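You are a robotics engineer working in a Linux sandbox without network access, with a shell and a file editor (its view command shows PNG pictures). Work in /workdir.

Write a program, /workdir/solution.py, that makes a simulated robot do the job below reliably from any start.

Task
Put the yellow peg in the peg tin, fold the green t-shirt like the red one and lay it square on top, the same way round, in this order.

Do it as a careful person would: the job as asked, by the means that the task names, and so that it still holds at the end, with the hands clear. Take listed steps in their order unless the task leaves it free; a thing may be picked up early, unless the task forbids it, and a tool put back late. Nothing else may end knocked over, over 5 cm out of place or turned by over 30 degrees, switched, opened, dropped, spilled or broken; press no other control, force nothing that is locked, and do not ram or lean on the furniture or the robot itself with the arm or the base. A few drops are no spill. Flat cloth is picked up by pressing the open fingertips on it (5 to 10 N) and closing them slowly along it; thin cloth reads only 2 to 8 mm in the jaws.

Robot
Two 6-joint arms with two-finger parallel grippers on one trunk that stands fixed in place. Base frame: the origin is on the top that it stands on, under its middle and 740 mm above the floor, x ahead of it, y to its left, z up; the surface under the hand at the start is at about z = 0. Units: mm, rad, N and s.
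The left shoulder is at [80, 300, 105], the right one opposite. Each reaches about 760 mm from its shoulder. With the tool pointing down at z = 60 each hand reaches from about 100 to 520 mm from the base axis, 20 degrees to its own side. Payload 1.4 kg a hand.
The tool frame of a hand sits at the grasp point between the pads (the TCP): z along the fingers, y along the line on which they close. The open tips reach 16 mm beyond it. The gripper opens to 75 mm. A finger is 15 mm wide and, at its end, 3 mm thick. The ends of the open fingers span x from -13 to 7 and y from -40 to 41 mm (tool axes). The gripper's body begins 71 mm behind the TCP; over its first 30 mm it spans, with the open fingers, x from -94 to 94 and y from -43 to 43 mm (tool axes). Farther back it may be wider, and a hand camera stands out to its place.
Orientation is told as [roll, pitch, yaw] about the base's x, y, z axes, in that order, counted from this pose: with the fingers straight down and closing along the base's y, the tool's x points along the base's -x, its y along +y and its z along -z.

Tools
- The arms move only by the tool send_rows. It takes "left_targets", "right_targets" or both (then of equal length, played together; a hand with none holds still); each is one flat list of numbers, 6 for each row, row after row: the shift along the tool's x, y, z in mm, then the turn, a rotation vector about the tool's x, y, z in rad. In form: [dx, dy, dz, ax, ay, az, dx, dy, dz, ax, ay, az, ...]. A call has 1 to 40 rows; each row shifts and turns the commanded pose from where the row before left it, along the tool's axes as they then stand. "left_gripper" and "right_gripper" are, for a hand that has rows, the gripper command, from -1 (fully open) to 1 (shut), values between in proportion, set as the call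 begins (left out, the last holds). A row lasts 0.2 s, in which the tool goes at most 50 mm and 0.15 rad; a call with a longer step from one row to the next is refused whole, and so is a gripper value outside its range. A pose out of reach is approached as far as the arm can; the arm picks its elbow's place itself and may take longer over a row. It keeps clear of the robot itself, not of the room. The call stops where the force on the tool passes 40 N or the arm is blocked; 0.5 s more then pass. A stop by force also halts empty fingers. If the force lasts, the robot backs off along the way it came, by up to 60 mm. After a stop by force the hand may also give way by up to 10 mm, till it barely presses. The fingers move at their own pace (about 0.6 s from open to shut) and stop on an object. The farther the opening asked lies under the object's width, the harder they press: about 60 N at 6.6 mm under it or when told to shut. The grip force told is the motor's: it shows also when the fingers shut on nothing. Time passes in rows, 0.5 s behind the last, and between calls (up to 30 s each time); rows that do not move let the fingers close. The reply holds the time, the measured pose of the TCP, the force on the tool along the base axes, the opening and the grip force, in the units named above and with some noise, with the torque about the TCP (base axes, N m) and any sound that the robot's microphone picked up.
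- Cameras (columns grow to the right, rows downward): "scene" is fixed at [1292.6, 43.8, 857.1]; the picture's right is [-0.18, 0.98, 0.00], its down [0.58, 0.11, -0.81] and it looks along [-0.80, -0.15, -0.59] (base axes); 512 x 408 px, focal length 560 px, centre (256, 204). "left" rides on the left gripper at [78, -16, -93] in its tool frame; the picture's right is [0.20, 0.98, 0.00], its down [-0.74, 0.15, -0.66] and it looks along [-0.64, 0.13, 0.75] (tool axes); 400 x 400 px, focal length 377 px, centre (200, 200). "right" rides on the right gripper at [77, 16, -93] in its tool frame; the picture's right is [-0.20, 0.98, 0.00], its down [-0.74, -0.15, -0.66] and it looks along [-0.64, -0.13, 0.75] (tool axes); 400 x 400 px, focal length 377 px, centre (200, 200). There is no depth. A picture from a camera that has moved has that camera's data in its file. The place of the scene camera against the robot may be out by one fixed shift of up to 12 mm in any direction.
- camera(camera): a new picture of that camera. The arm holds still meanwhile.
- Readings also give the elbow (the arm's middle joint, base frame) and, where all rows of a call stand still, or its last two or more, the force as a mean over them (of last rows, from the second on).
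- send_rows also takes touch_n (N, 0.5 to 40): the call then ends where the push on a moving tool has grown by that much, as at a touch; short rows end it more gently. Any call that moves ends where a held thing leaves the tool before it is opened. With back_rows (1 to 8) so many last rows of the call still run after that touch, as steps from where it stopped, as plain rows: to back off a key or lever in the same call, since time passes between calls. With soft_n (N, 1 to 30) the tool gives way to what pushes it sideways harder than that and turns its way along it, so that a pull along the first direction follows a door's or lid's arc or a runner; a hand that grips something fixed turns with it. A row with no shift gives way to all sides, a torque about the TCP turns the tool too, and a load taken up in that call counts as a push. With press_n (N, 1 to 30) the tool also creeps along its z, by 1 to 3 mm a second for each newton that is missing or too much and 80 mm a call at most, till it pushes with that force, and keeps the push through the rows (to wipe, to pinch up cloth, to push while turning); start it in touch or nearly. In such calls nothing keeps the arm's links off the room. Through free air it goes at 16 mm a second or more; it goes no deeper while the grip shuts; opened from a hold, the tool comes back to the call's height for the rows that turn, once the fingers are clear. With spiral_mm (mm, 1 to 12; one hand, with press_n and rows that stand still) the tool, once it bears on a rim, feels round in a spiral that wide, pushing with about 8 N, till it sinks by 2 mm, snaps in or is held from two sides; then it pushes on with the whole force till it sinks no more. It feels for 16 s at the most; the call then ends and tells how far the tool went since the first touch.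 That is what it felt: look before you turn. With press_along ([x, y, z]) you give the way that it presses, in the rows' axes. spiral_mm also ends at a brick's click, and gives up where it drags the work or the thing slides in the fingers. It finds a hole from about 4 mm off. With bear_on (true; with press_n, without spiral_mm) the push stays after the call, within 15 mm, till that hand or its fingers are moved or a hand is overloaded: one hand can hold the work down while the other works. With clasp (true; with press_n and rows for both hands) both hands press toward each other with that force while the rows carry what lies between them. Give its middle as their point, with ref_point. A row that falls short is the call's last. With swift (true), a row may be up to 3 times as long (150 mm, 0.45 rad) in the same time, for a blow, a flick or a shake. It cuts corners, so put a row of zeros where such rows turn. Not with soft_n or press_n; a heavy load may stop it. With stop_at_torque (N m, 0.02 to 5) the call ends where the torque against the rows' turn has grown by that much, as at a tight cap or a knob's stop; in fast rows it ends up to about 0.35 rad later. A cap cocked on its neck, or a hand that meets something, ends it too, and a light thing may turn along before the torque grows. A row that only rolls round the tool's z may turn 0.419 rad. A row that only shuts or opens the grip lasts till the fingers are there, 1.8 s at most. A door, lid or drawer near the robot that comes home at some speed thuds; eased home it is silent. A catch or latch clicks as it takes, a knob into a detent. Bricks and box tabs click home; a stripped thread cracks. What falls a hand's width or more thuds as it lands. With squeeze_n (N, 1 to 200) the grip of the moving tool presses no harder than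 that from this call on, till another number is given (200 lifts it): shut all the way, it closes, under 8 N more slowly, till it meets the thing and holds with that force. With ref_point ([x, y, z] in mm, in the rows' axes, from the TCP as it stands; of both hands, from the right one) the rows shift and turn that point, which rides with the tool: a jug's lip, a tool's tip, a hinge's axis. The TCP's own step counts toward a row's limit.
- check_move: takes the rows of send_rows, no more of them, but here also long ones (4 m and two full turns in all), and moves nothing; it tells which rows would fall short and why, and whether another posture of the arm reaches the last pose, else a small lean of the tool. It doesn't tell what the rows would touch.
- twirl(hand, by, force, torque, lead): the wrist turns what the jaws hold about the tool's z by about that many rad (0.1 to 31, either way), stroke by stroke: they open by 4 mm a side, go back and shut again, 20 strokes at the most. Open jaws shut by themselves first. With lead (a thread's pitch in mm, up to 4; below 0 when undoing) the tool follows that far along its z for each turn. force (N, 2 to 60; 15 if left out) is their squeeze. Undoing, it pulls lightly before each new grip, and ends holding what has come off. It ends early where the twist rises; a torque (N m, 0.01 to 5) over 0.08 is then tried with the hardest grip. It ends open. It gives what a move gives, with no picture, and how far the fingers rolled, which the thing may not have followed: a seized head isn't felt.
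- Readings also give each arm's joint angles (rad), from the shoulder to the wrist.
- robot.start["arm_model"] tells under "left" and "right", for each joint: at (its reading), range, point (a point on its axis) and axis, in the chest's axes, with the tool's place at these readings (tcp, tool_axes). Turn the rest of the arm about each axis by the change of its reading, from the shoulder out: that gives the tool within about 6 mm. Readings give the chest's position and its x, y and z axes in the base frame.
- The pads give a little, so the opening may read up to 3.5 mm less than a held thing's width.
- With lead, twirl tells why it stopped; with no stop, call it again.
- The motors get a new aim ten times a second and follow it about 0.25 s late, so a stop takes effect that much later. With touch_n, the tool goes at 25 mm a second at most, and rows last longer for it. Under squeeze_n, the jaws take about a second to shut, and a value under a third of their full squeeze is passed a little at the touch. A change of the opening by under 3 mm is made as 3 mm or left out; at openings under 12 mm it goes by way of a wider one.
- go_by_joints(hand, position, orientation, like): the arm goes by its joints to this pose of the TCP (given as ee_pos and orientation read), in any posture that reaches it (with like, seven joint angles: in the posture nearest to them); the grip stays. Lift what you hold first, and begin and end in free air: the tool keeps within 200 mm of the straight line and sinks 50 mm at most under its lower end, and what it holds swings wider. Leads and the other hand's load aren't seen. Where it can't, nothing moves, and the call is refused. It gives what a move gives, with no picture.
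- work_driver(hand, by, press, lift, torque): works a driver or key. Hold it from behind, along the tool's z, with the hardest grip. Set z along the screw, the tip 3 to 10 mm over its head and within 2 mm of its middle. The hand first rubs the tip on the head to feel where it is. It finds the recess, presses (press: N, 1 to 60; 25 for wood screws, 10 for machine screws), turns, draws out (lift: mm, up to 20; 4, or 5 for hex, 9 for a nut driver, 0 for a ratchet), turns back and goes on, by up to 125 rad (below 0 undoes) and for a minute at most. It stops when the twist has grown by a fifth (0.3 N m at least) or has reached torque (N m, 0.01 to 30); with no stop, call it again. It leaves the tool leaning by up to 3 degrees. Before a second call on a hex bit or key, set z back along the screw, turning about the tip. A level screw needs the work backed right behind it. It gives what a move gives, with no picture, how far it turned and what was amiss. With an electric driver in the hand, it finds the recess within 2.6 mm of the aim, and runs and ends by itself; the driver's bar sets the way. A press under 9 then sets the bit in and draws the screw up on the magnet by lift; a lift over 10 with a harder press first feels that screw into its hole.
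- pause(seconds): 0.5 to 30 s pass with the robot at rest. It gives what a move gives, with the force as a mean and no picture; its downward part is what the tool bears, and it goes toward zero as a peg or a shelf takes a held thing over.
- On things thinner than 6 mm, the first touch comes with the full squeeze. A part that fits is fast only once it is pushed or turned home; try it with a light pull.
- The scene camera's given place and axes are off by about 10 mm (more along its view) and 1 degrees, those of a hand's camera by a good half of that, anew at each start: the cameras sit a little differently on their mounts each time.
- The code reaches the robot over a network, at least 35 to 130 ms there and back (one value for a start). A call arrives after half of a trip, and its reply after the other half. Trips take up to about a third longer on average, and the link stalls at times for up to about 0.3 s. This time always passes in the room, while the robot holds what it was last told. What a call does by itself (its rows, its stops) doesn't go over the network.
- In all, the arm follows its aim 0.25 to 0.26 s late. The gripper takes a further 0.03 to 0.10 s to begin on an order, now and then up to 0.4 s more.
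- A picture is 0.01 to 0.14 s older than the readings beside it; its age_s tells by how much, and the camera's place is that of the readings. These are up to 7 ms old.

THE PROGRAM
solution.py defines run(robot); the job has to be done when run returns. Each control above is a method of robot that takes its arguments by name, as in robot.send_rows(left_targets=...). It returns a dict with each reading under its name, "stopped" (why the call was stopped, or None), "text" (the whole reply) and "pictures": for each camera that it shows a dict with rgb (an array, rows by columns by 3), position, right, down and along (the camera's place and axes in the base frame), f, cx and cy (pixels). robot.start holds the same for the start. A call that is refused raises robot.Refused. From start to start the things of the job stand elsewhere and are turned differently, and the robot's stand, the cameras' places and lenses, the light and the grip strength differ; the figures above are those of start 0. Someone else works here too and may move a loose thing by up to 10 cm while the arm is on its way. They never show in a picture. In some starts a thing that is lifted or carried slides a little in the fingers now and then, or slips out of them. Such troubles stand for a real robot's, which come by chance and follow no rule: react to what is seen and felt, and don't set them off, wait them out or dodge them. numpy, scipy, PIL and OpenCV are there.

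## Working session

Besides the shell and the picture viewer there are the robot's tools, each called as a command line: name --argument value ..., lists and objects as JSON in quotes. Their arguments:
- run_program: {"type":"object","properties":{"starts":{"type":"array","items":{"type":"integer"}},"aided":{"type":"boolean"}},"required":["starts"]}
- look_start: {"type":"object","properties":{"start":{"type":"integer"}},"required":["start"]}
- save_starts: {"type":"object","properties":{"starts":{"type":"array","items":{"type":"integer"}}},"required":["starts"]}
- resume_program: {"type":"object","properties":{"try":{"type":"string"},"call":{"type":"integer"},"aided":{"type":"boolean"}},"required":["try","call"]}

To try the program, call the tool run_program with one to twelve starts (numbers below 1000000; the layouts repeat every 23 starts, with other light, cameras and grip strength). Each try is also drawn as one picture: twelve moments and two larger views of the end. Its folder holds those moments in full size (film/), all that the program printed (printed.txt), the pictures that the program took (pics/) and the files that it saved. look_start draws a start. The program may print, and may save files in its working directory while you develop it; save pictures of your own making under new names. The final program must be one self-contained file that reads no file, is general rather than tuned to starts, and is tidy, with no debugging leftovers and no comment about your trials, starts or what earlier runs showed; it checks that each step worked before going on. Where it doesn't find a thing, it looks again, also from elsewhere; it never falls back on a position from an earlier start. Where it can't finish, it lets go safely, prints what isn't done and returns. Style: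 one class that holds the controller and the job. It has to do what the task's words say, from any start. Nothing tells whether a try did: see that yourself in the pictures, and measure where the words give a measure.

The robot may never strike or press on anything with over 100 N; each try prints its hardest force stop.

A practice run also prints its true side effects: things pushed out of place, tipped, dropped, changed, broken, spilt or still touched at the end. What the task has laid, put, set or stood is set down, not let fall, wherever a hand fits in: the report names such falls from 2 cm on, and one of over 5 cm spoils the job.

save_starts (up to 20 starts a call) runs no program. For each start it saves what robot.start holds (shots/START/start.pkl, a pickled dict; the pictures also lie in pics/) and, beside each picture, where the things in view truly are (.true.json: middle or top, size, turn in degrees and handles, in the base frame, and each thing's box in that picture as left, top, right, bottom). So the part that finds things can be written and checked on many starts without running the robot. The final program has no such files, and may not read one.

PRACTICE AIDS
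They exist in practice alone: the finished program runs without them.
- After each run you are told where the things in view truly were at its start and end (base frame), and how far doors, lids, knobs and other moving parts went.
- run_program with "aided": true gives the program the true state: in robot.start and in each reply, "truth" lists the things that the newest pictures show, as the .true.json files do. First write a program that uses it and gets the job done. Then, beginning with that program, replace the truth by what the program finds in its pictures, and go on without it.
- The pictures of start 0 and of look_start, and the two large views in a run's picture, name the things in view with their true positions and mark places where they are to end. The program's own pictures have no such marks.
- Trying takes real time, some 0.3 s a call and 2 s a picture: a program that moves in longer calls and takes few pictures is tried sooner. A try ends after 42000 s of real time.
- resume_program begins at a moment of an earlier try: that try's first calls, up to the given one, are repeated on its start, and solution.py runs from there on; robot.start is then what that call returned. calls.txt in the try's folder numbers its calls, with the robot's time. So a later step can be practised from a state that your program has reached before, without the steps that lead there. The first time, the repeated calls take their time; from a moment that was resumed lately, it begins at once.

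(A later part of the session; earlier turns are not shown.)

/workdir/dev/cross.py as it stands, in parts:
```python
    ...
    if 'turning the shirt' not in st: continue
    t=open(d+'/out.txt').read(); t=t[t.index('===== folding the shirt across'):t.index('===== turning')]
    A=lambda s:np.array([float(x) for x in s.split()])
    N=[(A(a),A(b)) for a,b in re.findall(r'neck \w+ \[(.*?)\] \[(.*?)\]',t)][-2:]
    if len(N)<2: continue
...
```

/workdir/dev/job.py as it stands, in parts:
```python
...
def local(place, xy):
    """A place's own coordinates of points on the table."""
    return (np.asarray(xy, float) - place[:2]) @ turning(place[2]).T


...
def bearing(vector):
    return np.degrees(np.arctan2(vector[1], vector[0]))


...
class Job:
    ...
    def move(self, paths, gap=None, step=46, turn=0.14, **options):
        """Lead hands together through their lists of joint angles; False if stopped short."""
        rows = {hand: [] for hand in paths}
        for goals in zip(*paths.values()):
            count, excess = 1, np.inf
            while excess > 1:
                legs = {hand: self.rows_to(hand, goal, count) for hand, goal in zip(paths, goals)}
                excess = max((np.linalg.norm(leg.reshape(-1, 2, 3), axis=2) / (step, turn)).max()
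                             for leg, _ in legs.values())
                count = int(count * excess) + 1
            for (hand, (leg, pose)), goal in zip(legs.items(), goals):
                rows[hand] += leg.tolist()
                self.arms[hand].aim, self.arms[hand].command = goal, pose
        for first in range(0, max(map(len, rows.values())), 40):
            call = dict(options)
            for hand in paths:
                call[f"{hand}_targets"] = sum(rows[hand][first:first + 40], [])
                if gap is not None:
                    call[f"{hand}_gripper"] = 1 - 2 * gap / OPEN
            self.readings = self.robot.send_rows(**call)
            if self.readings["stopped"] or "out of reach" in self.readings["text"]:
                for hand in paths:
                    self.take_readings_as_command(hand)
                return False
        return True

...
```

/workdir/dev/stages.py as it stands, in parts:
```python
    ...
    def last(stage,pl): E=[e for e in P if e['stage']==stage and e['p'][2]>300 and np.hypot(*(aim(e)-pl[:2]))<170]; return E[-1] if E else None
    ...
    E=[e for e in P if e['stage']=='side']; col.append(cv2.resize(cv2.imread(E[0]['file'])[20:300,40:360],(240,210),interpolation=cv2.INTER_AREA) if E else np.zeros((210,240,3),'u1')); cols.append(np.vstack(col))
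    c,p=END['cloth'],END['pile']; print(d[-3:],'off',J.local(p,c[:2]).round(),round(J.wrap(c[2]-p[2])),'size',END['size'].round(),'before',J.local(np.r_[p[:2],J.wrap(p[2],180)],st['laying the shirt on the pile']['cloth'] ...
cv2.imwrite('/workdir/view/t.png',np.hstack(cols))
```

View /workdir/view/t.png

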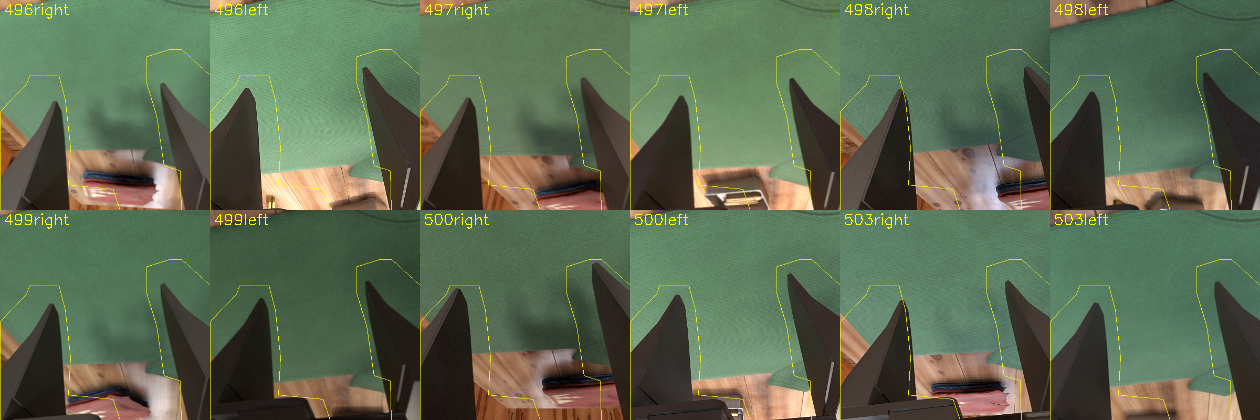

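run_program --starts '[483,484,488,489,491,493,494,498,500,501,502,504]' --aided true

```text
start 483: the program ran to its end; ended at 301 s after 133 calls; force stops 0; side effects: none; picture: runs/027_start483/film.png
truly, at the start (base frame, mm): yellow peg middle [463.0, -185.0, 8.0], turned -22.0 degrees; camp tin top [386.0, -327.0, 4.0], turned 112.0 degrees; green t-shirt middle [419.0, 60.0, 2.0], its own corners (two of the hem, then the upper outer ends) [[650.0, 227.0, 2.0], [650.0, -106.0, 2.0], [304.0, -192.0, 3.0], [304.0, 312.0, 3.0]], the middle of its top edge [216.0, 60.0, 2.0], 100% lying open; peg tin middle [386.0, -327.0, 18.0], turned 112.0 degrees; dolly peg middle [387.0, -348.0, 12.0], turned 22.0 degrees; dolly peg middle [405.0, -361.0, 12.0], turned -158.0 degrees; folded red t-shirt middle [502.0, 479.0, 31.0], turned 98.0 degrees; folded blue t-shirt middle [500.0, 482.0, 10.0], turned 96.0 degrees; lamp battery middle [320.0, -620.0, 141.0], turned 94.0 degrees; battery charger middle [490.0, -680.0, 150.0], turned -90.0 degrees; kitchen scale middle [170.0, -680.0, 129.0], turned 180.0 degrees
truly, at the end (base frame, mm): yellow peg middle [384.0, -307.0, 12.0], turned 23.0 degrees; camp tin top [386.0, -327.0, 4.0], turned 112.0 degrees; green t-shirt middle [505.0, 483.0, 56.0], its own corners (two of the hem, then the upper outer ends) [[411.0, 410.0, 49.0], [415.0, 509.0, 45.0], [494.0, 424.0, 62.0], [466.0, 516.0, 62.0]], the middle of its top edge [411.0, 468.0, 59.0], 24% lying open; lamp battery middle [320.0, -620.0, 141.0], turned 94.0 degrees; dolly peg middle [387.0, -348.0, 12.0], turned 22.0 degrees; peg tin middle [386.0, -327.0, 18.0], turned 112.0 degrees; dolly peg middle [405.0, -361.0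, 12.0], turned -158.0 degrees; kitchen scale middle [170.0, -680.0, 129.0], turned 180.0 degrees; folded red t-shirt middle [502.0, 479.0, 31.0], turned 98.0 degrees; folded blue t-shirt middle [500.0, 482.0, 10.0], turned 96.0 degrees; battery charger middle [490.0, -680.0, 150.0], turned -90.0 degrees
truly, parts that move: kitchen scale tare button slides from 0 (shut) to 2 (open) mm: -0 at the start, -0 to -0 on the way, -0 at the end

start 484: the program ran to its end; ended at 297 s after 135 calls; force stops 0; side effects: none; picture: runs/027_start484/film.png
truly, at the start (base frame, mm): yellow peg middle [559.0, -326.0, 8.0], turned -97.0 degrees; camp tin top [369.0, -279.0, 4.0], turned 101.0 degrees; green t-shirt middle [328.0, 71.0, 2.0], its own corners (two of the hem, then the upper outer ends) [[566.0, 228.0, 2.0], [552.0, -105.0, 2.0], [203.0, -176.0, 3.0], [224.0, 328.0, 3.0]], the middle of its top edge [125.0, 80.0, 2.0], 100% lying open; dolly peg middle [381.0, -316.0, 12.0], turned -169.0 degrees; dolly peg middle [365.0, -299.0, 12.0], turned 11.0 degrees; peg tin middle [369.0, -279.0, 18.0], turned 101.0 degrees; folded red t-shirt middle [439.0, 394.0, 31.0], turned 89.0 degrees; folded blue t-shirt middle [440.0, 404.0, 10.0], turned 86.0 degrees; lamp battery middle [220.0, -620.0, 141.0], turned 94.0 degrees; battery charger middle [390.0, -680.0, 150.0], turned -90.0 degrees
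truly, at the end (base frame, mm): yellow peg middle [371.0, -259.0, 12.0], turned -168.0 degrees; camp tin top [369.0, -279.0, 4.0], turned 101.0 degrees; green t-shirt middle [443.0, 399.0, 55.0], its own corners (two of the hem, then the upper outer ends) [[341.0, 348.0, 50.0], [360.0, 435.0, 44.0], [424.0, 344.0, 56.0], [399.0, 431.0, 65.0]], the middle of its top edge [348.0, 392.0, 48.0], 25% lying open; lamp battery middle [220.0, -620.0, 141.0], turned 94.0 degrees; dolly peg middle [365.0, -299.0, 12.0], turned 11.0 degrees; dolly peg middle [381.0, -316.0, 12.0], turned -169.0 degrees; folded red t-shirt middle [439.0, 394.0, 31.0], turned 89.0 degrees; peg tin middle [369.0, -279.0, 18.0], turned 101.0 degrees; battery charger middle [390.0, -680.0, 150.0], turned -90.0 degrees; folded blue t-shirt middle [440.0, 404.0, 10.0], turned 86.0 degrees

start 488: the program ran to its end; ended at 342 s after 143 calls; force stops 0; side effects: none; picture: runs/027_start488/film.png
truly, at the start (base frame, mm): yellow peg middle [425.0, -208.0, 8.0], turned -144.0 degrees; camp tin top [286.0, -239.0, 4.0], turned 84.0 degrees; green t-shirt middle [366.0, 131.0, 2.0], its own corners (two of the hem, then the upper outer ends) [[599.0, 295.0, 2.0], [596.0, -38.0, 2.0], [249.0, -120.0, 3.0], [254.0, 385.0, 3.0]], the middle of its top edge [163.0, 133.0, 2.0], 100% lying open; dolly peg middle [287.0, -277.0, 12.0], turned 174.0 degrees; peg tin middle [286.0, -239.0, 18.0], turned 84.0 degrees; dolly peg middle [277.0, -257.0, 12.0], turned -6.0 degrees; lamp battery middle [270.0, -520.0, 141.0], turned 94.0 degrees; battery charger middle [440.0, -580.0, 150.0], turned -90.0 degrees; folded red t-shirt middle [375.0, 580.0, 31.0], turned 103.0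 degrees; folded blue t-shirt middle [373.0, 582.0, 10.0], turned 101.0 degrees
truly, at the end (base frame, mm): yellow peg middle [296.0, -216.0, 12.0], turned 173.0 degrees; camp tin top [286.0, -239.0, 4.0], turned 84.0 degrees; green t-shirt middle [379.0, 585.0, 55.0], its own corners (two of the hem, then the upper outer ends) [[281.0, 519.0, 49.0], [272.0, 612.0, 49.0], [372.0, 536.0, 55.0], [327.0, 609.0, 53.0]], the middle of its top edge [291.0, 556.0, 49.0], 26% lying open; lamp battery middle [270.0, -520.0, 141.0], turned 94.0 degrees; battery charger middle [440.0, -580.0, 150.0], turned -90.0 degrees; dolly peg middle [287.0, -277.0, 12.0], turned 174.0 degrees; dolly peg middle [277.0, -257.0, 12.0], turned -6.0 degrees; peg tin middle [286.0, -239.0, 18.0], turned 84.0 degrees; folded red t-shirt middle [375.0, 580.0, 31.0], turned 103.0 degrees; folded blue t-shirt middle [373.0, 582.0, 10.0], turned 101.0 degrees

start 489: the program ran to its end; ended at 342 s after 156 calls; force stops 0; side effects: none; picture: runs/027_start489/film.png
truly, at the start (base frame, mm): yellow peg middle [498.0, -290.0, 8.0], turned -80.0 degrees; camp tin top [359.0, -364.0, 4.0], turned 106.0 degrees; green t-shirt middle [461.0, 17.0, 2.0], its own corners (two of the hem, then the upper outer ends) [[690.0, 187.0, 2.0], [695.0, -146.0, 2.0], [350.0, -237.0, 3.0], [342.0, 267.0, 3.0]], the middle of its top edge [258.0, 14.0, 2.0], 100% lying open; peg tin middle [359.0, -364.0, 18.0], turned 106.0 degrees; dolly peg middle [358.0, -384.0, 12.0], turned 16.0 degrees; dolly peg middle [375.0, -399.0, 12.0], turned -164.0 degrees; folded red t-shirt middle [366.0, 442.0, 31.0], turned 70.0 degrees; folded blue t-shirt middle [371.0, 447.0, 10.0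], turned 68.0 degrees; lamp battery middle [320.0, -670.0, 141.0], turned 94.0 degrees; battery charger middle [490.0, -730.0, 150.0], turned -90.0 degrees
truly, at the end (base frame, mm): yellow peg middle [358.0, -349.0, 12.0], turned 17.0 degrees; camp tin top [359.0, -364.0, 4.0], turned 106.0 degrees; green t-shirt middle [344.0, 25.0, 7.0], its own corners (two of the hem, then the upper outer ends) [[570.0, 62.0, 7.0], [564.0, -18.0, 7.0], [254.0, 12.0, 13.0], [232.0, -33.0, 22.0]], the middle of its top edge [147.0, 33.0, 2.0], 50% lying open; folded red t-shirt middle [366.0, 442.0, 31.0], turned 70.0 degrees; dolly peg middle [358.0, -384.0, 12.0], turned 16.0 degrees; peg tin middle [359.0, -364.0, 18.0], turned 106.0 degrees; dolly peg middle [375.0, -399.0, 12.0], turned -164.0 degrees; lamp battery middle [320.0, -670.0, 141.0], turned 94.0 degrees; folded blue t-shirt middle [371.0, 447.0, 10.0], turned 68.0 degrees; kitchen scale middle [170.0, -730.0, 129.0], turned 180.0 degrees; battery charger middle [490.0, -730.0, 150.0], turned -90.0 degrees

start 491: the program ran to its end; ended at 339 s after 141 calls; force stops 0; side effects: none; picture: runs/027_start491/film.png
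truly, at the start (base frame, mm): yellow peg middle [462.0, -295.0, 8.0], turned -125.0 degrees; camp tin top [391.0, -140.0, 4.0], turned 93.0 degrees; green t-shirt middle [386.0, 155.0, 2.0], its own corners (two of the hem, then the upper outer ends) [[612.0, 329.0, 2.0], [623.0, -4.0, 2.0], [279.0, -101.0, 3.0], [263.0, 403.0, 3.0]], the middle of its top edge [183.0, 148.0, 2.0], 100% lying open; dolly peg middle [398.0, -177.0, 12.0], turned -177.0 degrees; dolly peg middle [385.0, -159.0, 12.0], turned 3.0 degrees; peg tin middle [391.0, -140.0, 18.0], turned 93.0 degrees; folded red t-shirt middle [495.0, 546.0, 31.0], turned 92.0 degrees; folded blue t-shirt middle [495.0, 554.0, 10.0], turned 89.0 degrees; kitchen scale middle [120.0, -580.0, 129.0], turned 180.0 degrees
truly, at the end (base frame, mm): yellow peg middle [400.0, -116.0, 12.0], turned -178.0 degrees; camp tin top [391.0, -140.0, 4.0], turned 93.0 degrees; green t-shirt middle [498.0, 541.0, 56.0], its own corners (two of the hem, then the upper outer ends) [[388.0, 498.0, 51.0], [392.0, 577.0, 51.0], [491.0, 475.0, 57.0], [467.0, 573.0, 54.0]], the middle of its top edge [402.0, 533.0, 58.0], 25% lying open; lamp battery middle [270.0, -520.0, 141.0], turned 94.0 degrees; kitchen scale tare button middle [65.0, -494.0, 139.0], slid to -0.0 (shut 0.0, open 2.0); kitchen scale middle [120.0, -580.0, 129.0], turned 180.0 degrees; battery charger middle [440.0, -580.0, 150.0], turned -90.0 degrees; folded red t-shirt middle [495.0, 546.0, 31.0], turned 92.0 degrees; dolly peg middle [398.0, -177.0, 12.0], turned -177.0 degrees; dolly peg middle [385.0, -159.0, 12.0], turned 3.0 degrees; folded blue t-shirt middle [495.0, 554.0, 10.0], turned 89.0 degrees; peg tin middle [391.0, -140.0, 18.0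], turned 93.0 degrees
truly, parts that move: kitchen scale tare button slides from 0 (shut) to 2 (open) mm: -0 at the start, -0 to -0 on the way, -0 at the end

start 493: the program ran to its end; ended at 342 s after 153 calls; force stops 1, the hardest at 40 N; side effects: none; picture: runs/027_start493/film.png
truly, at the start (base frame, mm): yellow peg middle [453.0, -163.0, 8.0], turned 39.0 degrees; camp tin top [302.0, -185.0, 4.0], turned 91.0 degrees; green t-shirt middle [355.0, 143.0, 2.0], its own corners (two of the hem, then the upper outer ends) [[579.0, 319.0, 2.0], [593.0, -14.0, 2.0], [251.0, -114.0, 3.0], [230.0, 390.0, 3.0]], the middle of its top edge [152.0, 134.0, 2.0], 100% lying open; dolly peg middle [308.0, -222.0, 12.0], turned -179.0 degrees; dolly peg middle [295.0, -204.0, 12.0], turned 1.0 degrees; peg tin middle [302.0, -185.0, 18.0], turned 91.0 degrees; kitchen scale tare button middle [65.0, -494.0, 139.0], slid to -0.0 (shut 0.0, open 2.0); kitchen scale middle [120.0, -580.0, 129.0], turned 180.0 degrees
truly, at the end (base frame, mm): yellow peg middle [308.0, -161.0, 12.0], turned 1.0 degrees; camp tin top [302.0, -185.0, 4.0], turned 91.0 degrees; green t-shirt middle [477.0, 570.0, 55.0], its own corners (two of the hem, then the upper outer ends) [[388.0, 503.0, 48.0], [380.0, 607.0, 43.0], [468.0, 504.0, 60.0], [419.0, 611.0, 65.0]], the middle of its top edge [384.0, 557.0, 48.0], 24% lying open; lamp battery middle [270.0, -520.0, 141.0], turned 94.0 degrees; kitchen scale tare button middle [65.0, -494.0, 139.0], slid to -0.0 (shut 0.0, open 2.0); kitchen scale middle [120.0, -580.0, 129.0], turned 180.0 degrees; battery charger middle [440.0, -580.0, 150.0], turned -90.0 degrees; dolly peg middle [308.0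, -222.0, 12.0], turned -179.0 degrees; dolly peg middle [295.0, -204.0, 12.0], turned 1.0 degrees; peg tin middle [302.0, -185.0, 18.0], turned 91.0 degrees; folded red t-shirt middle [480.0, 574.0, 31.0], turned 104.0 degrees; folded blue t-shirt middle [478.0, 576.0, 10.0], turned 101.0 degrees
truly, parts that move: kitchen scale tare button slides from 0 (shut) to 2 (open) mm: -0 at the start, -0 to -0 on the way, -0 at the end

start 494: the program ran to its end; ended at 344 s after 150 calls; force stops 0; side effects: none; picture: runs/027_start494/film.png
truly, at the start (base frame, mm): yellow peg middle [503.0, -252.0, 8.0], turned 91.0 degrees; camp tin top [385.0, -307.0, 4.0], turned 68.0 degrees; green t-shirt middle [345.0, 21.0, 2.0], its own corners (two of the hem, then the upper outer ends) [[566.0, 201.0, 2.0], [586.0, -131.0, 2.0], [246.0, -238.0, 3.0], [214.0, 265.0, 3.0]], the middle of its top edge [143.0, 8.0, 2.0], 100% lying open; peg tin middle [385.0, -307.0, 18.0], turned 68.0 degrees; dolly peg middle [371.0, -322.0, 12.0], turned -22.0 degrees; dolly peg middle [375.0, -344.0, 12.0], turned 158.0 degrees; folded red t-shirt middle [362.0, 424.0, 31.0], turned 81.0 degrees; folded blue t-shirt middle [365.0, 438.0, 10.0], turned 79.0 degrees; lamp battery middle [220.0, -670.0, 141.0], turned 94.0 degrees
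truly, at the end (base frame, mm): yellow peg middle [398.0, -286.0, 12.0], turned -20.0 degrees; camp tin top [385.0, -307.0, 4.0], turned 68.0 degrees; green t-shirt middle [357.0, 422.0, 54.0], its own corners (two of the hem, then the upper outer ends) [[242.0, 394.0, 48.0], [264.0, 470.0, 43.0], [322.0, 365.0, 58.0], [337.0, 473.0, 51.0]], the middle of its top edge [262.0, 439.0, 60.0], 25% lying open; folded red t-shirt middle [362.0, 424.0, 31.0], turned 81.0 degrees; folded blue t-shirt middle [365.0, 438.0, 10.0], turned 79.0 degrees; lamp battery middle [220.0, -670.0, 141.0], turned 94.0 degrees; dolly peg middle [375.0, -344.0, 12.0], turned 158.0 degrees; dolly peg middle [371.0, -322.0, 12.0], turned -22.0 degrees; peg tin middle [385.0, -307.0, 18.0], turned 68.0 degrees; battery charger middle [390.0, -730.0, 150.0], turned -90.0 degrees; kitchen scale middle [70.0, -730.0, 129.0], turned 180.0 degrees

start 498: the program ran to its end; ended at 425 s after 163 calls; force stops 0; side effects: none; picture: runs/027_start498/film.png
truly, at the start (base frame, mm): yellow peg middle [482.0, -188.0, 8.0], turned 67.0 degrees; camp tin top [347.0, -225.0, 4.0], turned 119.0 degrees; green t-shirt middle [326.0, 146.0, 2.0], its own corners (two of the hem, then the upper outer ends) [[567.0, 299.0, 2.0], [547.0, -34.0, 2.0], [197.0, -99.0, 3.0], [226.0, 405.0, 3.0]], the middle of its top edge [123.0, 158.0, 2.0], 100% lying open; dolly peg middle [370.0, -256.0, 12.0], turned -151.0 degrees; dolly peg middle [350.0, -245.0, 12.0], turned 29.0 degrees; peg tin middle [347.0, -225.0, 18.0], turned 119.0 degrees; kitchen scale middle [70.0, -580.0, 129.0], turned 180.0 degrees
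truly, at the end (base frame, mm): yellow peg middle [346.0, -204.0, 12.0], turned 30.0 degrees; camp tin top [347.0, -225.0, 4.0], turned 119.0 degrees; green t-shirt middle [237.0, 500.0, 40.0], its own corners (two of the hem, then the upper outer ends) [[232.0, 331.0, 13.0], [161.0, 406.0, 8.0], [198.0, 516.0, 43.0], [205.0, 443.0, 26.0]], the middle of its top edge [149.0, 549.0, 43.0], 33% lying open; lamp battery middle [220.0, -520.0, 141.0], turned 94.0 degrees; battery charger middle [390.0, -580.0, 150.0], turned -90.0 degrees; kitchen scale tare button middle [15.0, -494.0, 139.0], slid to -0.0 (shut 0.0, open 2.0); kitchen scale middle [70.0, -580.0, 129.0], turned 180.0 degrees; folded red t-shirt middle [231.0, 582.0, 31.0], turned 101.0 degrees; dolly peg middle [350.0, -245.0, 12.0], turned 29.0 degrees; folded blue t-shirt middle [229.0, 584.0, 10.0], turned 98.0 degrees; dolly peg middle [370.0, -256.0, 12.0], turned -151.0 degrees; peg tin middle [347.0, -225.0, 18.0], turned 119.0 degrees
truly, parts that move: kitchen scale tare button slides from 0 (shut) to 2 (open) mm: -0 at the start, -0 to -0 on the way, -0 at the end

start 500: the program ran to its end; ended at 349 s after 153 calls; force stops 0; side effects: none; picture: runs/027_start500/film.png
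truly, at the start (base frame, mm): yellow peg middle [515.0, -236.0, 8.0], turned 60.0 degrees; camp tin top [469.0, -116.0, 4.0], turned 96.0 degrees; green t-shirt middle [355.0, 179.0, 2.0], its own corners (two of the hem, then the upper outer ends) [[591.0, 340.0, 2.0], [582.0, 7.0, 2.0], [233.0, -70.0, 3.0], [247.0, 434.0, 3.0]], the middle of its top edge [152.0, 184.0, 2.0], 100% lying open; dolly peg middle [477.0, -153.0, 12.0], turned -174.0 degrees; dolly peg middle [463.0, -135.0, 12.0], turned 6.0 degrees; peg tin middle [469.0, -116.0, 18.0], turned 96.0 degrees; kitchen scale tare button middle [65.0, -494.0, 139.0], slid to -0.0 (shut 0.0, open 2.0); kitchen scale middle [120.0, -580.0, 129.0], turned 180.0 degrees
truly, at the end (base frame, mm): yellow peg middle [466.0, -90.0, 12.0], turned 5.0 degrees; camp tin top [469.0, -116.0, 4.0], turned 96.0 degrees; green t-shirt middle [330.0, 580.0, 54.0], its own corners (two of the hem, then the upper outer ends) [[229.0, 533.0, 49.0], [225.0, 601.0, 46.0], [316.0, 512.0, 57.0], [292.0, 631.0, 53.0]], the middle of its top edge [232.0, 561.0, 53.0], 25% lying open; lamp battery middle [270.0, -520.0, 141.0], turned 94.0 degrees; kitchen scale middle [120.0, -580.0, 129.0], turned 180.0 degrees; battery charger middle [440.0, -580.0, 150.0], turned -90.0 degrees; folded red t-shirt middle [321.0, 568.0, 31.0], turned 96.0 degrees; folded blue t-shirt middle [319.0, 573.0, 10.0], turned 93.0 degrees
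truly, parts that move: kitchen scale tare button slides from 0 (shut) to 2 (open) mm: -0 at the start, -0 to -0 on the way, -0 at the end

start 501: the program ran to its end; ended at 305 s after 135 calls; force stops 0; side effects: none; picture: runs/027_start501/film.png
truly, at the start (base frame, mm): yellow peg middle [427.0, -303.0, 8.0], turned -94.0 degrees; camp tin top [312.0, -202.0, 4.0], turned 112.0 degrees; green t-shirt middle [355.0, 145.0, 2.0], its own corners (two of the hem, then the upper outer ends) [[573.0, 328.0, 2.0], [598.0, -4.0, 2.0], [262.0, -114.0, 2.0], [221.0, 388.0, 3.0]], the middle of its top edge [153.0, 129.0, 2.0], 100% lying open; dolly peg middle [331.0, -235.0, 12.0], turned -158.0 degrees; dolly peg middle [313.0, -222.0, 12.0], turned 22.0 degrees; peg tin middle [312.0, -202.0, 18.0], turned 112.0 degrees; folded red t-shirt middle [449.0, 556.0, 31.0], turned 60.0 degrees; folded blue t-shirt middle [456.0, 558.0, 10.0], turned 57.0 degrees
truly, at the end (base frame, mm): yellow peg middle [313.0, -182.0, 12.0], turned -157.0 degrees; camp tin top [312.0, -202.0, 4.0], turned 112.0 degrees; green t-shirt middle [445.0, 555.0, 54.0], its own corners (two of the hem, then the upper outer ends) [[329.0, 575.0, 49.0], [378.0, 640.0, 56.0], [404.0, 525.0, 55.0], [434.0, 620.0, 51.0]], the middle of its top edge [361.0, 600.0, 48.0], 27% lying open; lamp battery middle [270.0, -520.0, 141.0], turned 94.0 degrees; battery charger middle [440.0, -580.0, 150.0], turned -90.0 degrees; dolly peg middle [331.0, -235.0, 12.0], turned -158.0 degrees; dolly peg middle [313.0, -222.0, 12.0], turned 22.0 degrees; peg tin middle [312.0, -202.0, 18.0], turned 112.0 degrees; folded red t-shirt middle [449.0, 556.0, 31.0], turned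 60.0 degrees; folded blue t-shirt middle [456.0, 558.0, 10.0], turned 57.0 degrees

start 502: the program ran to its end; ended at 311 s after 137 calls; force stops 0; side effects: none; picture: runs/027_start502/film.png
truly, at the start (base frame, mm): yellow peg middle [509.0, -238.0, 8.0], turned 66.0 degrees; green t-shirt middle [321.0, 61.0, 2.0], its own corners (two of the hem, then the upper outer ends) [[538.0, 246.0, 2.0], [565.0, -85.0, 2.0], [227.0, -199.0, 3.0], [186.0, 304.0, 3.0]], the middle of its top edge [119.0, 45.0, 2.0], 100% lying open; peg tin middle [352.0, -314.0, 18.0], turned 55.0 degrees; dolly peg middle [336.0, -326.0, 12.0], turned -35.0 degrees; dolly peg middle [335.0, -348.0, 12.0], turned 145.0 degrees; folded red t-shirt middle [486.0, 396.0, 31.0], turned 94.0 degrees; folded blue t-shirt middle [484.0, 403.0, 10.0], turned 91.0 degrees; kitchen scale tare button middle [65.0, -594.0, 139.0], slid to -0.0 (shut 0.0, open 2.0)
truly, at the end (base frame, mm): yellow peg middle [372.0, -300.0, 12.0], turned -37.0 degrees; camp tin top [352.0, -314.0, 4.0], turned 55.0 degrees; green t-shirt middle [493.0, 388.0, 56.0], its own corners (two of the hem, then the upper outer ends) [[384.0, 337.0, 54.0], [406.0, 435.0, 45.0], [452.0, 342.0, 58.0], [542.0, 369.0, 48.0]], the middle of its top edge [395.0, 386.0, 47.0], 25% lying open; dolly peg middle [335.0, -348.0, 12.0], turned 145.0 degrees; dolly peg middle [336.0, -326.0, 12.0], turned -35.0 degrees; peg tin middle [352.0, -314.0, 18.0], turned 55.0 degrees; kitchen scale tare button middle [65.0, -594.0, 139.0], slid to -0.0 (shut 0.0, open 2.0); folded red t-shirt middle [486.0, 397.0, 31.0], turned 94.0 degrees; kitchen scale middle [120.0, -680.0, 129.0], turned 180.0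 degrees; folded blue t-shirt middle [484.0, 403.0, 10.0], turned 91.0 degrees
truly, parts that move: kitchen scale tare button slides from 0 (shut) to 2 (open) mm: -0 at the start, -0 to -0 on the way, -0 at the end

start 504: the program ran to its end; ended at 386 s after 160 calls; force stops 0; side effects: none; picture: runs/027_start504/film.png
truly, at the start (base frame, mm): yellow peg middle [565.0, -92.0, 8.0], turned -67.0 degrees; camp tin top [395.0, -203.0, 4.0], turned 111.0 degrees; green t-shirt middle [329.0, 167.0, 2.0], its own corners (two of the hem, then the upper outer ends) [[573.0, 315.0, 2.0], [547.0, -17.0, 2.0], [195.0, -75.0, 3.0], [234.0, 428.0, 3.0]], the middle of its top edge [127.0, 183.0, 2.0], 100% lying open; dolly peg middle [413.0, -237.0, 12.0], turned -159.0 degrees; dolly peg middle [395.0, -224.0, 12.0], turned 21.0 degrees; peg tin middle [395.0, -203.0, 18.0], turned 111.0 degrees
truly, at the end (base frame, mm): yellow peg middle [395.0, -183.0, 12.0], turned -159.0 degrees; camp tin top [395.0, -203.0, 4.0], turned 111.0 degrees; green t-shirt middle [316.0, 541.0, 54.0], its own corners (two of the hem, then the upper outer ends) [[218.0, 482.0, 49.0], [215.0, 585.0, 47.0], [299.0, 475.0, 64.0], [264.0, 584.0, 56.0]], the middle of its top edge [216.0, 546.0, 47.0], 26% lying open; lamp battery middle [270.0, -520.0, 141.0], turned 94.0 degrees; kitchen scale tare button middle [65.0, -494.0, 139.0], slid to -0.0 (shut 0.0, open 2.0); kitchen scale middle [120.0, -580.0, 129.0], turned 180.0 degrees; battery charger middle [440.0, -580.0, 150.0], turned -90.0 degrees; folded red t-shirt middle [323.0, 544.0, 31.0], turned 89.0 degrees; folded blue t-shirt middle [324.0, 554.0, 10.0], turned 86.0 degrees; dolly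 peg middle [395.0, -224.0, 12.0], turned 21.0 degrees; dolly peg middle [413.0, -237.0, 12.0], turned -159.0 degrees; peg tin middle [395.0, -203.0, 18.0], turned 111.0 degrees
truly, parts that move: kitchen scale tare button slides from 0 (shut) to 2 (open) mm: -0 at the start, -0 to -0 on the way, -0 at the end
```

```bash
cd /workdir/dev; python3 stages.py ../runs/027_start4{83,84,88,91,93,94} >/dev/null; cp ../view/t.png ../view/a.png; python3 stages.py ../runs/027_start{498,500,501,502,504} > /dev/null; cp ../view/t.png ../view/b.png; python3 land.py ../runs/027* | sed 's/\. / /g; s/\.\]/]/g'; cat > tru.py <<'EOF'
from rl import *
import re,ast
for d in sys.argv[1:]:
    t=open(d+'/out.txt').read()
    if 'across' not in t: continue
    t=t[t.index('===== folding the shirt across'):]
    out=[]; stage='x'; last=''; neck=None
    for l in t.split('\n'):
        if '=====' in l: out.append('|')
        elif ' neck ' in l: neck=np.array([float(x) for x in re.search(r'\[(.*?)\]',l).group(1).split()])
        elif ' hem ' in l: out.append('hem'+l.split()[-1])
        elif 'TRUTH' in l and neck is not None:
            n,oc,c,z=ast.literal_eval('['+re.sub(r'\] (?=[\[\d])','], ',l.split('TRUTH ')[1])+']'); n,oc,c=map(np.array,(n,oc,c))
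            if last in('together','pinch') and '|' not in out[1:]: out.append(f"{last[0]}:n{J.local(neck,n[:2])[0]:.0f} h{J.local(neck,oc[:2,:2])[:,0].mean()-434.5:.0f}")
            elif last=='find':
                a=np.r_[c[:2],J.bearing((n[:2]+oc[:2,:2].mean(0))/2-c[:2])]; out.append(f"s={J.local(a,n[:2])[0]-J.local(a,oc[:2,:2])[:,0].mean():.0f}")
        elif len(l.split())>3: last=l.split()[3]
    print(d[-3:],*out)
EOF
python3 tru.py ../runs/027*; grep -h '!!' ../runs/027*/out.txt | cut -c1-200
```

```text
t 483 off [-1 -0] ang  4 w 176>180 l 214>207 | touch [ -1 -11] z8 shut [  1 -13] gap 4.7 4.7 end [ 1  3 58] lean 21 tilt -9 a0 -1 lead 90 trail -90
t 484 off [9 5] ang 10 w 177>181 l 208>195 | touch [ -3 -12] z10 shut [ -2 -15] gap 5.0 5.0 end [ 0  2 67] lean 11 tilt -9 a0 -0 lead 96 trail -86
t 488 off [2 6] ang  1 w 183>187 l 212>209 | touch [ -3 -11] z11 shut [ -3 -15] gap 5.6 5.6 end [ 0  2 63] lean 15 tilt -9 a0 -0 lead 100 trail -88
t 491 off [ 1 -5] ang  2 w 175>179 l 217>204 | touch [ -4 -14] z15 shut [  2 -15] gap 4.8 4.8 end [ 2 -2 67] lean 36 tilt -8 a0 -0 lead 85 trail -94
t 493 off [-6 -5] ang -4 w 176>187 l 207>198 | touch [ -2 -12] z13 shut [  1 -15] gap 4.5 4.4 end [ 4  2 62] lean 30 tilt -8 a0 -1 lead 89 trail -99
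t 494 off [-1 -3] ang  0 w 180>187 l 215>198 | touch [ -4 -10] z7 shut [ -3 -16] gap 5.2 5.0 end [ 2  1 60] lean 9 tilt -9 a0 1 lead 90 trail -97
t 498 off [0 0] ang  0 w 191>191 l 203>203 | touch [-5 -9] z9 shut [ -3 -13] gap 3.0 3.0 end [-2 -2 64] lean 7 tilt -9 a0 1 lead 96 trail -96
t 500 off [ 9 10] ang  6 w 178>180 l 204>200 | touch [ -2 -11] z10 shut [ -3 -16] gap 6.5 6.1 end [ 2  2 68] lean 8 tilt -8 a0 -1 lead 100 trail -81
t 501 off [-3 -6] ang -3 w 180>202 l 208>205 | touch [-4 -9] z13 shut [ -1 -11] gap 5.0 4.8 end [-1 -1 67] lean 29 tilt 1 a0 -1 lead 95 trail -107
t 502 off [ 2 -6] ang  0 w 186>195 l 212>201 | touch [ -0 -12] z12 shut [  2 -14] gap 7.5 4.6 end [ 4 -1 65] lean 21 tilt -9 a0 -1 lead 91 trail -104
t 504 off [-4 -4] ang  1 w 186>191 l 207>200 | touch [ -4 -10] z9 shut [ -2 -14] gap 4.8 4.4 end [-0  2 66] lean 15 tilt -9 a0 -2 lead 92 trail -100
483 | p:n1 h-10 p:n0 h-26 t:n337 h-28 hem-15.1 t:n357 h-27 | | | |
484 | p:n5 h-9 p:n5 h-22 t:n336 h-21 hem-9.2 t:n362 h-19 | | | |
488 | p:n7 h-13 p:n11 h-20 t:n344 h-21 hem-7.9 t:n371 h-19 | | | |
489 | p:n3 h-7 p:n-8 h-24 p:n4 h-10 p:n6 h-15
491 | p:n1 h-20 p:n0 h-26 t:n328 h-25 hem-10.9 t:n352 h-23 | | | |
493 | p:n-2 h-20 p:n-3 h-29 t:n329 h-31 hem-23.4 t:n344 h-32 | | | |
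494 | p:n-5 h-15 p:n-12 h-30 t:n335 h-32 hem-20.2 t:n350 h-31 | | | |
498 | p:n-3 h-18 p:n0 h-27 t:n336 h-28 hem-14.0 t:n359 h-26 | | | |
500 | p:n3 h-12 p:n4 h-18 t:n333 h-21 hem-6.6 t:n363 h-16 | | | |
501 | p:n3 h-17 p:n6 h-23 t:n337 h-22 hem-10.4 t:n360 h-20 | | | |
502 | p:n-5 h-11 p:n-9 h-34 t:n336 h-33 hem-22.6 t:n351 h-34 | | | |
504 | p:n-7 h-24 p:n-9 h-31 t:n333 h-32 hem-25.3 t:n344 h-33 | | | |
#88 t=204.7 w=1353 !! stopped in row 5 (left hand): the force on the tool passed its limit at 40 N (the readings are from after the stop); the commanded pose is now the measured one []
```

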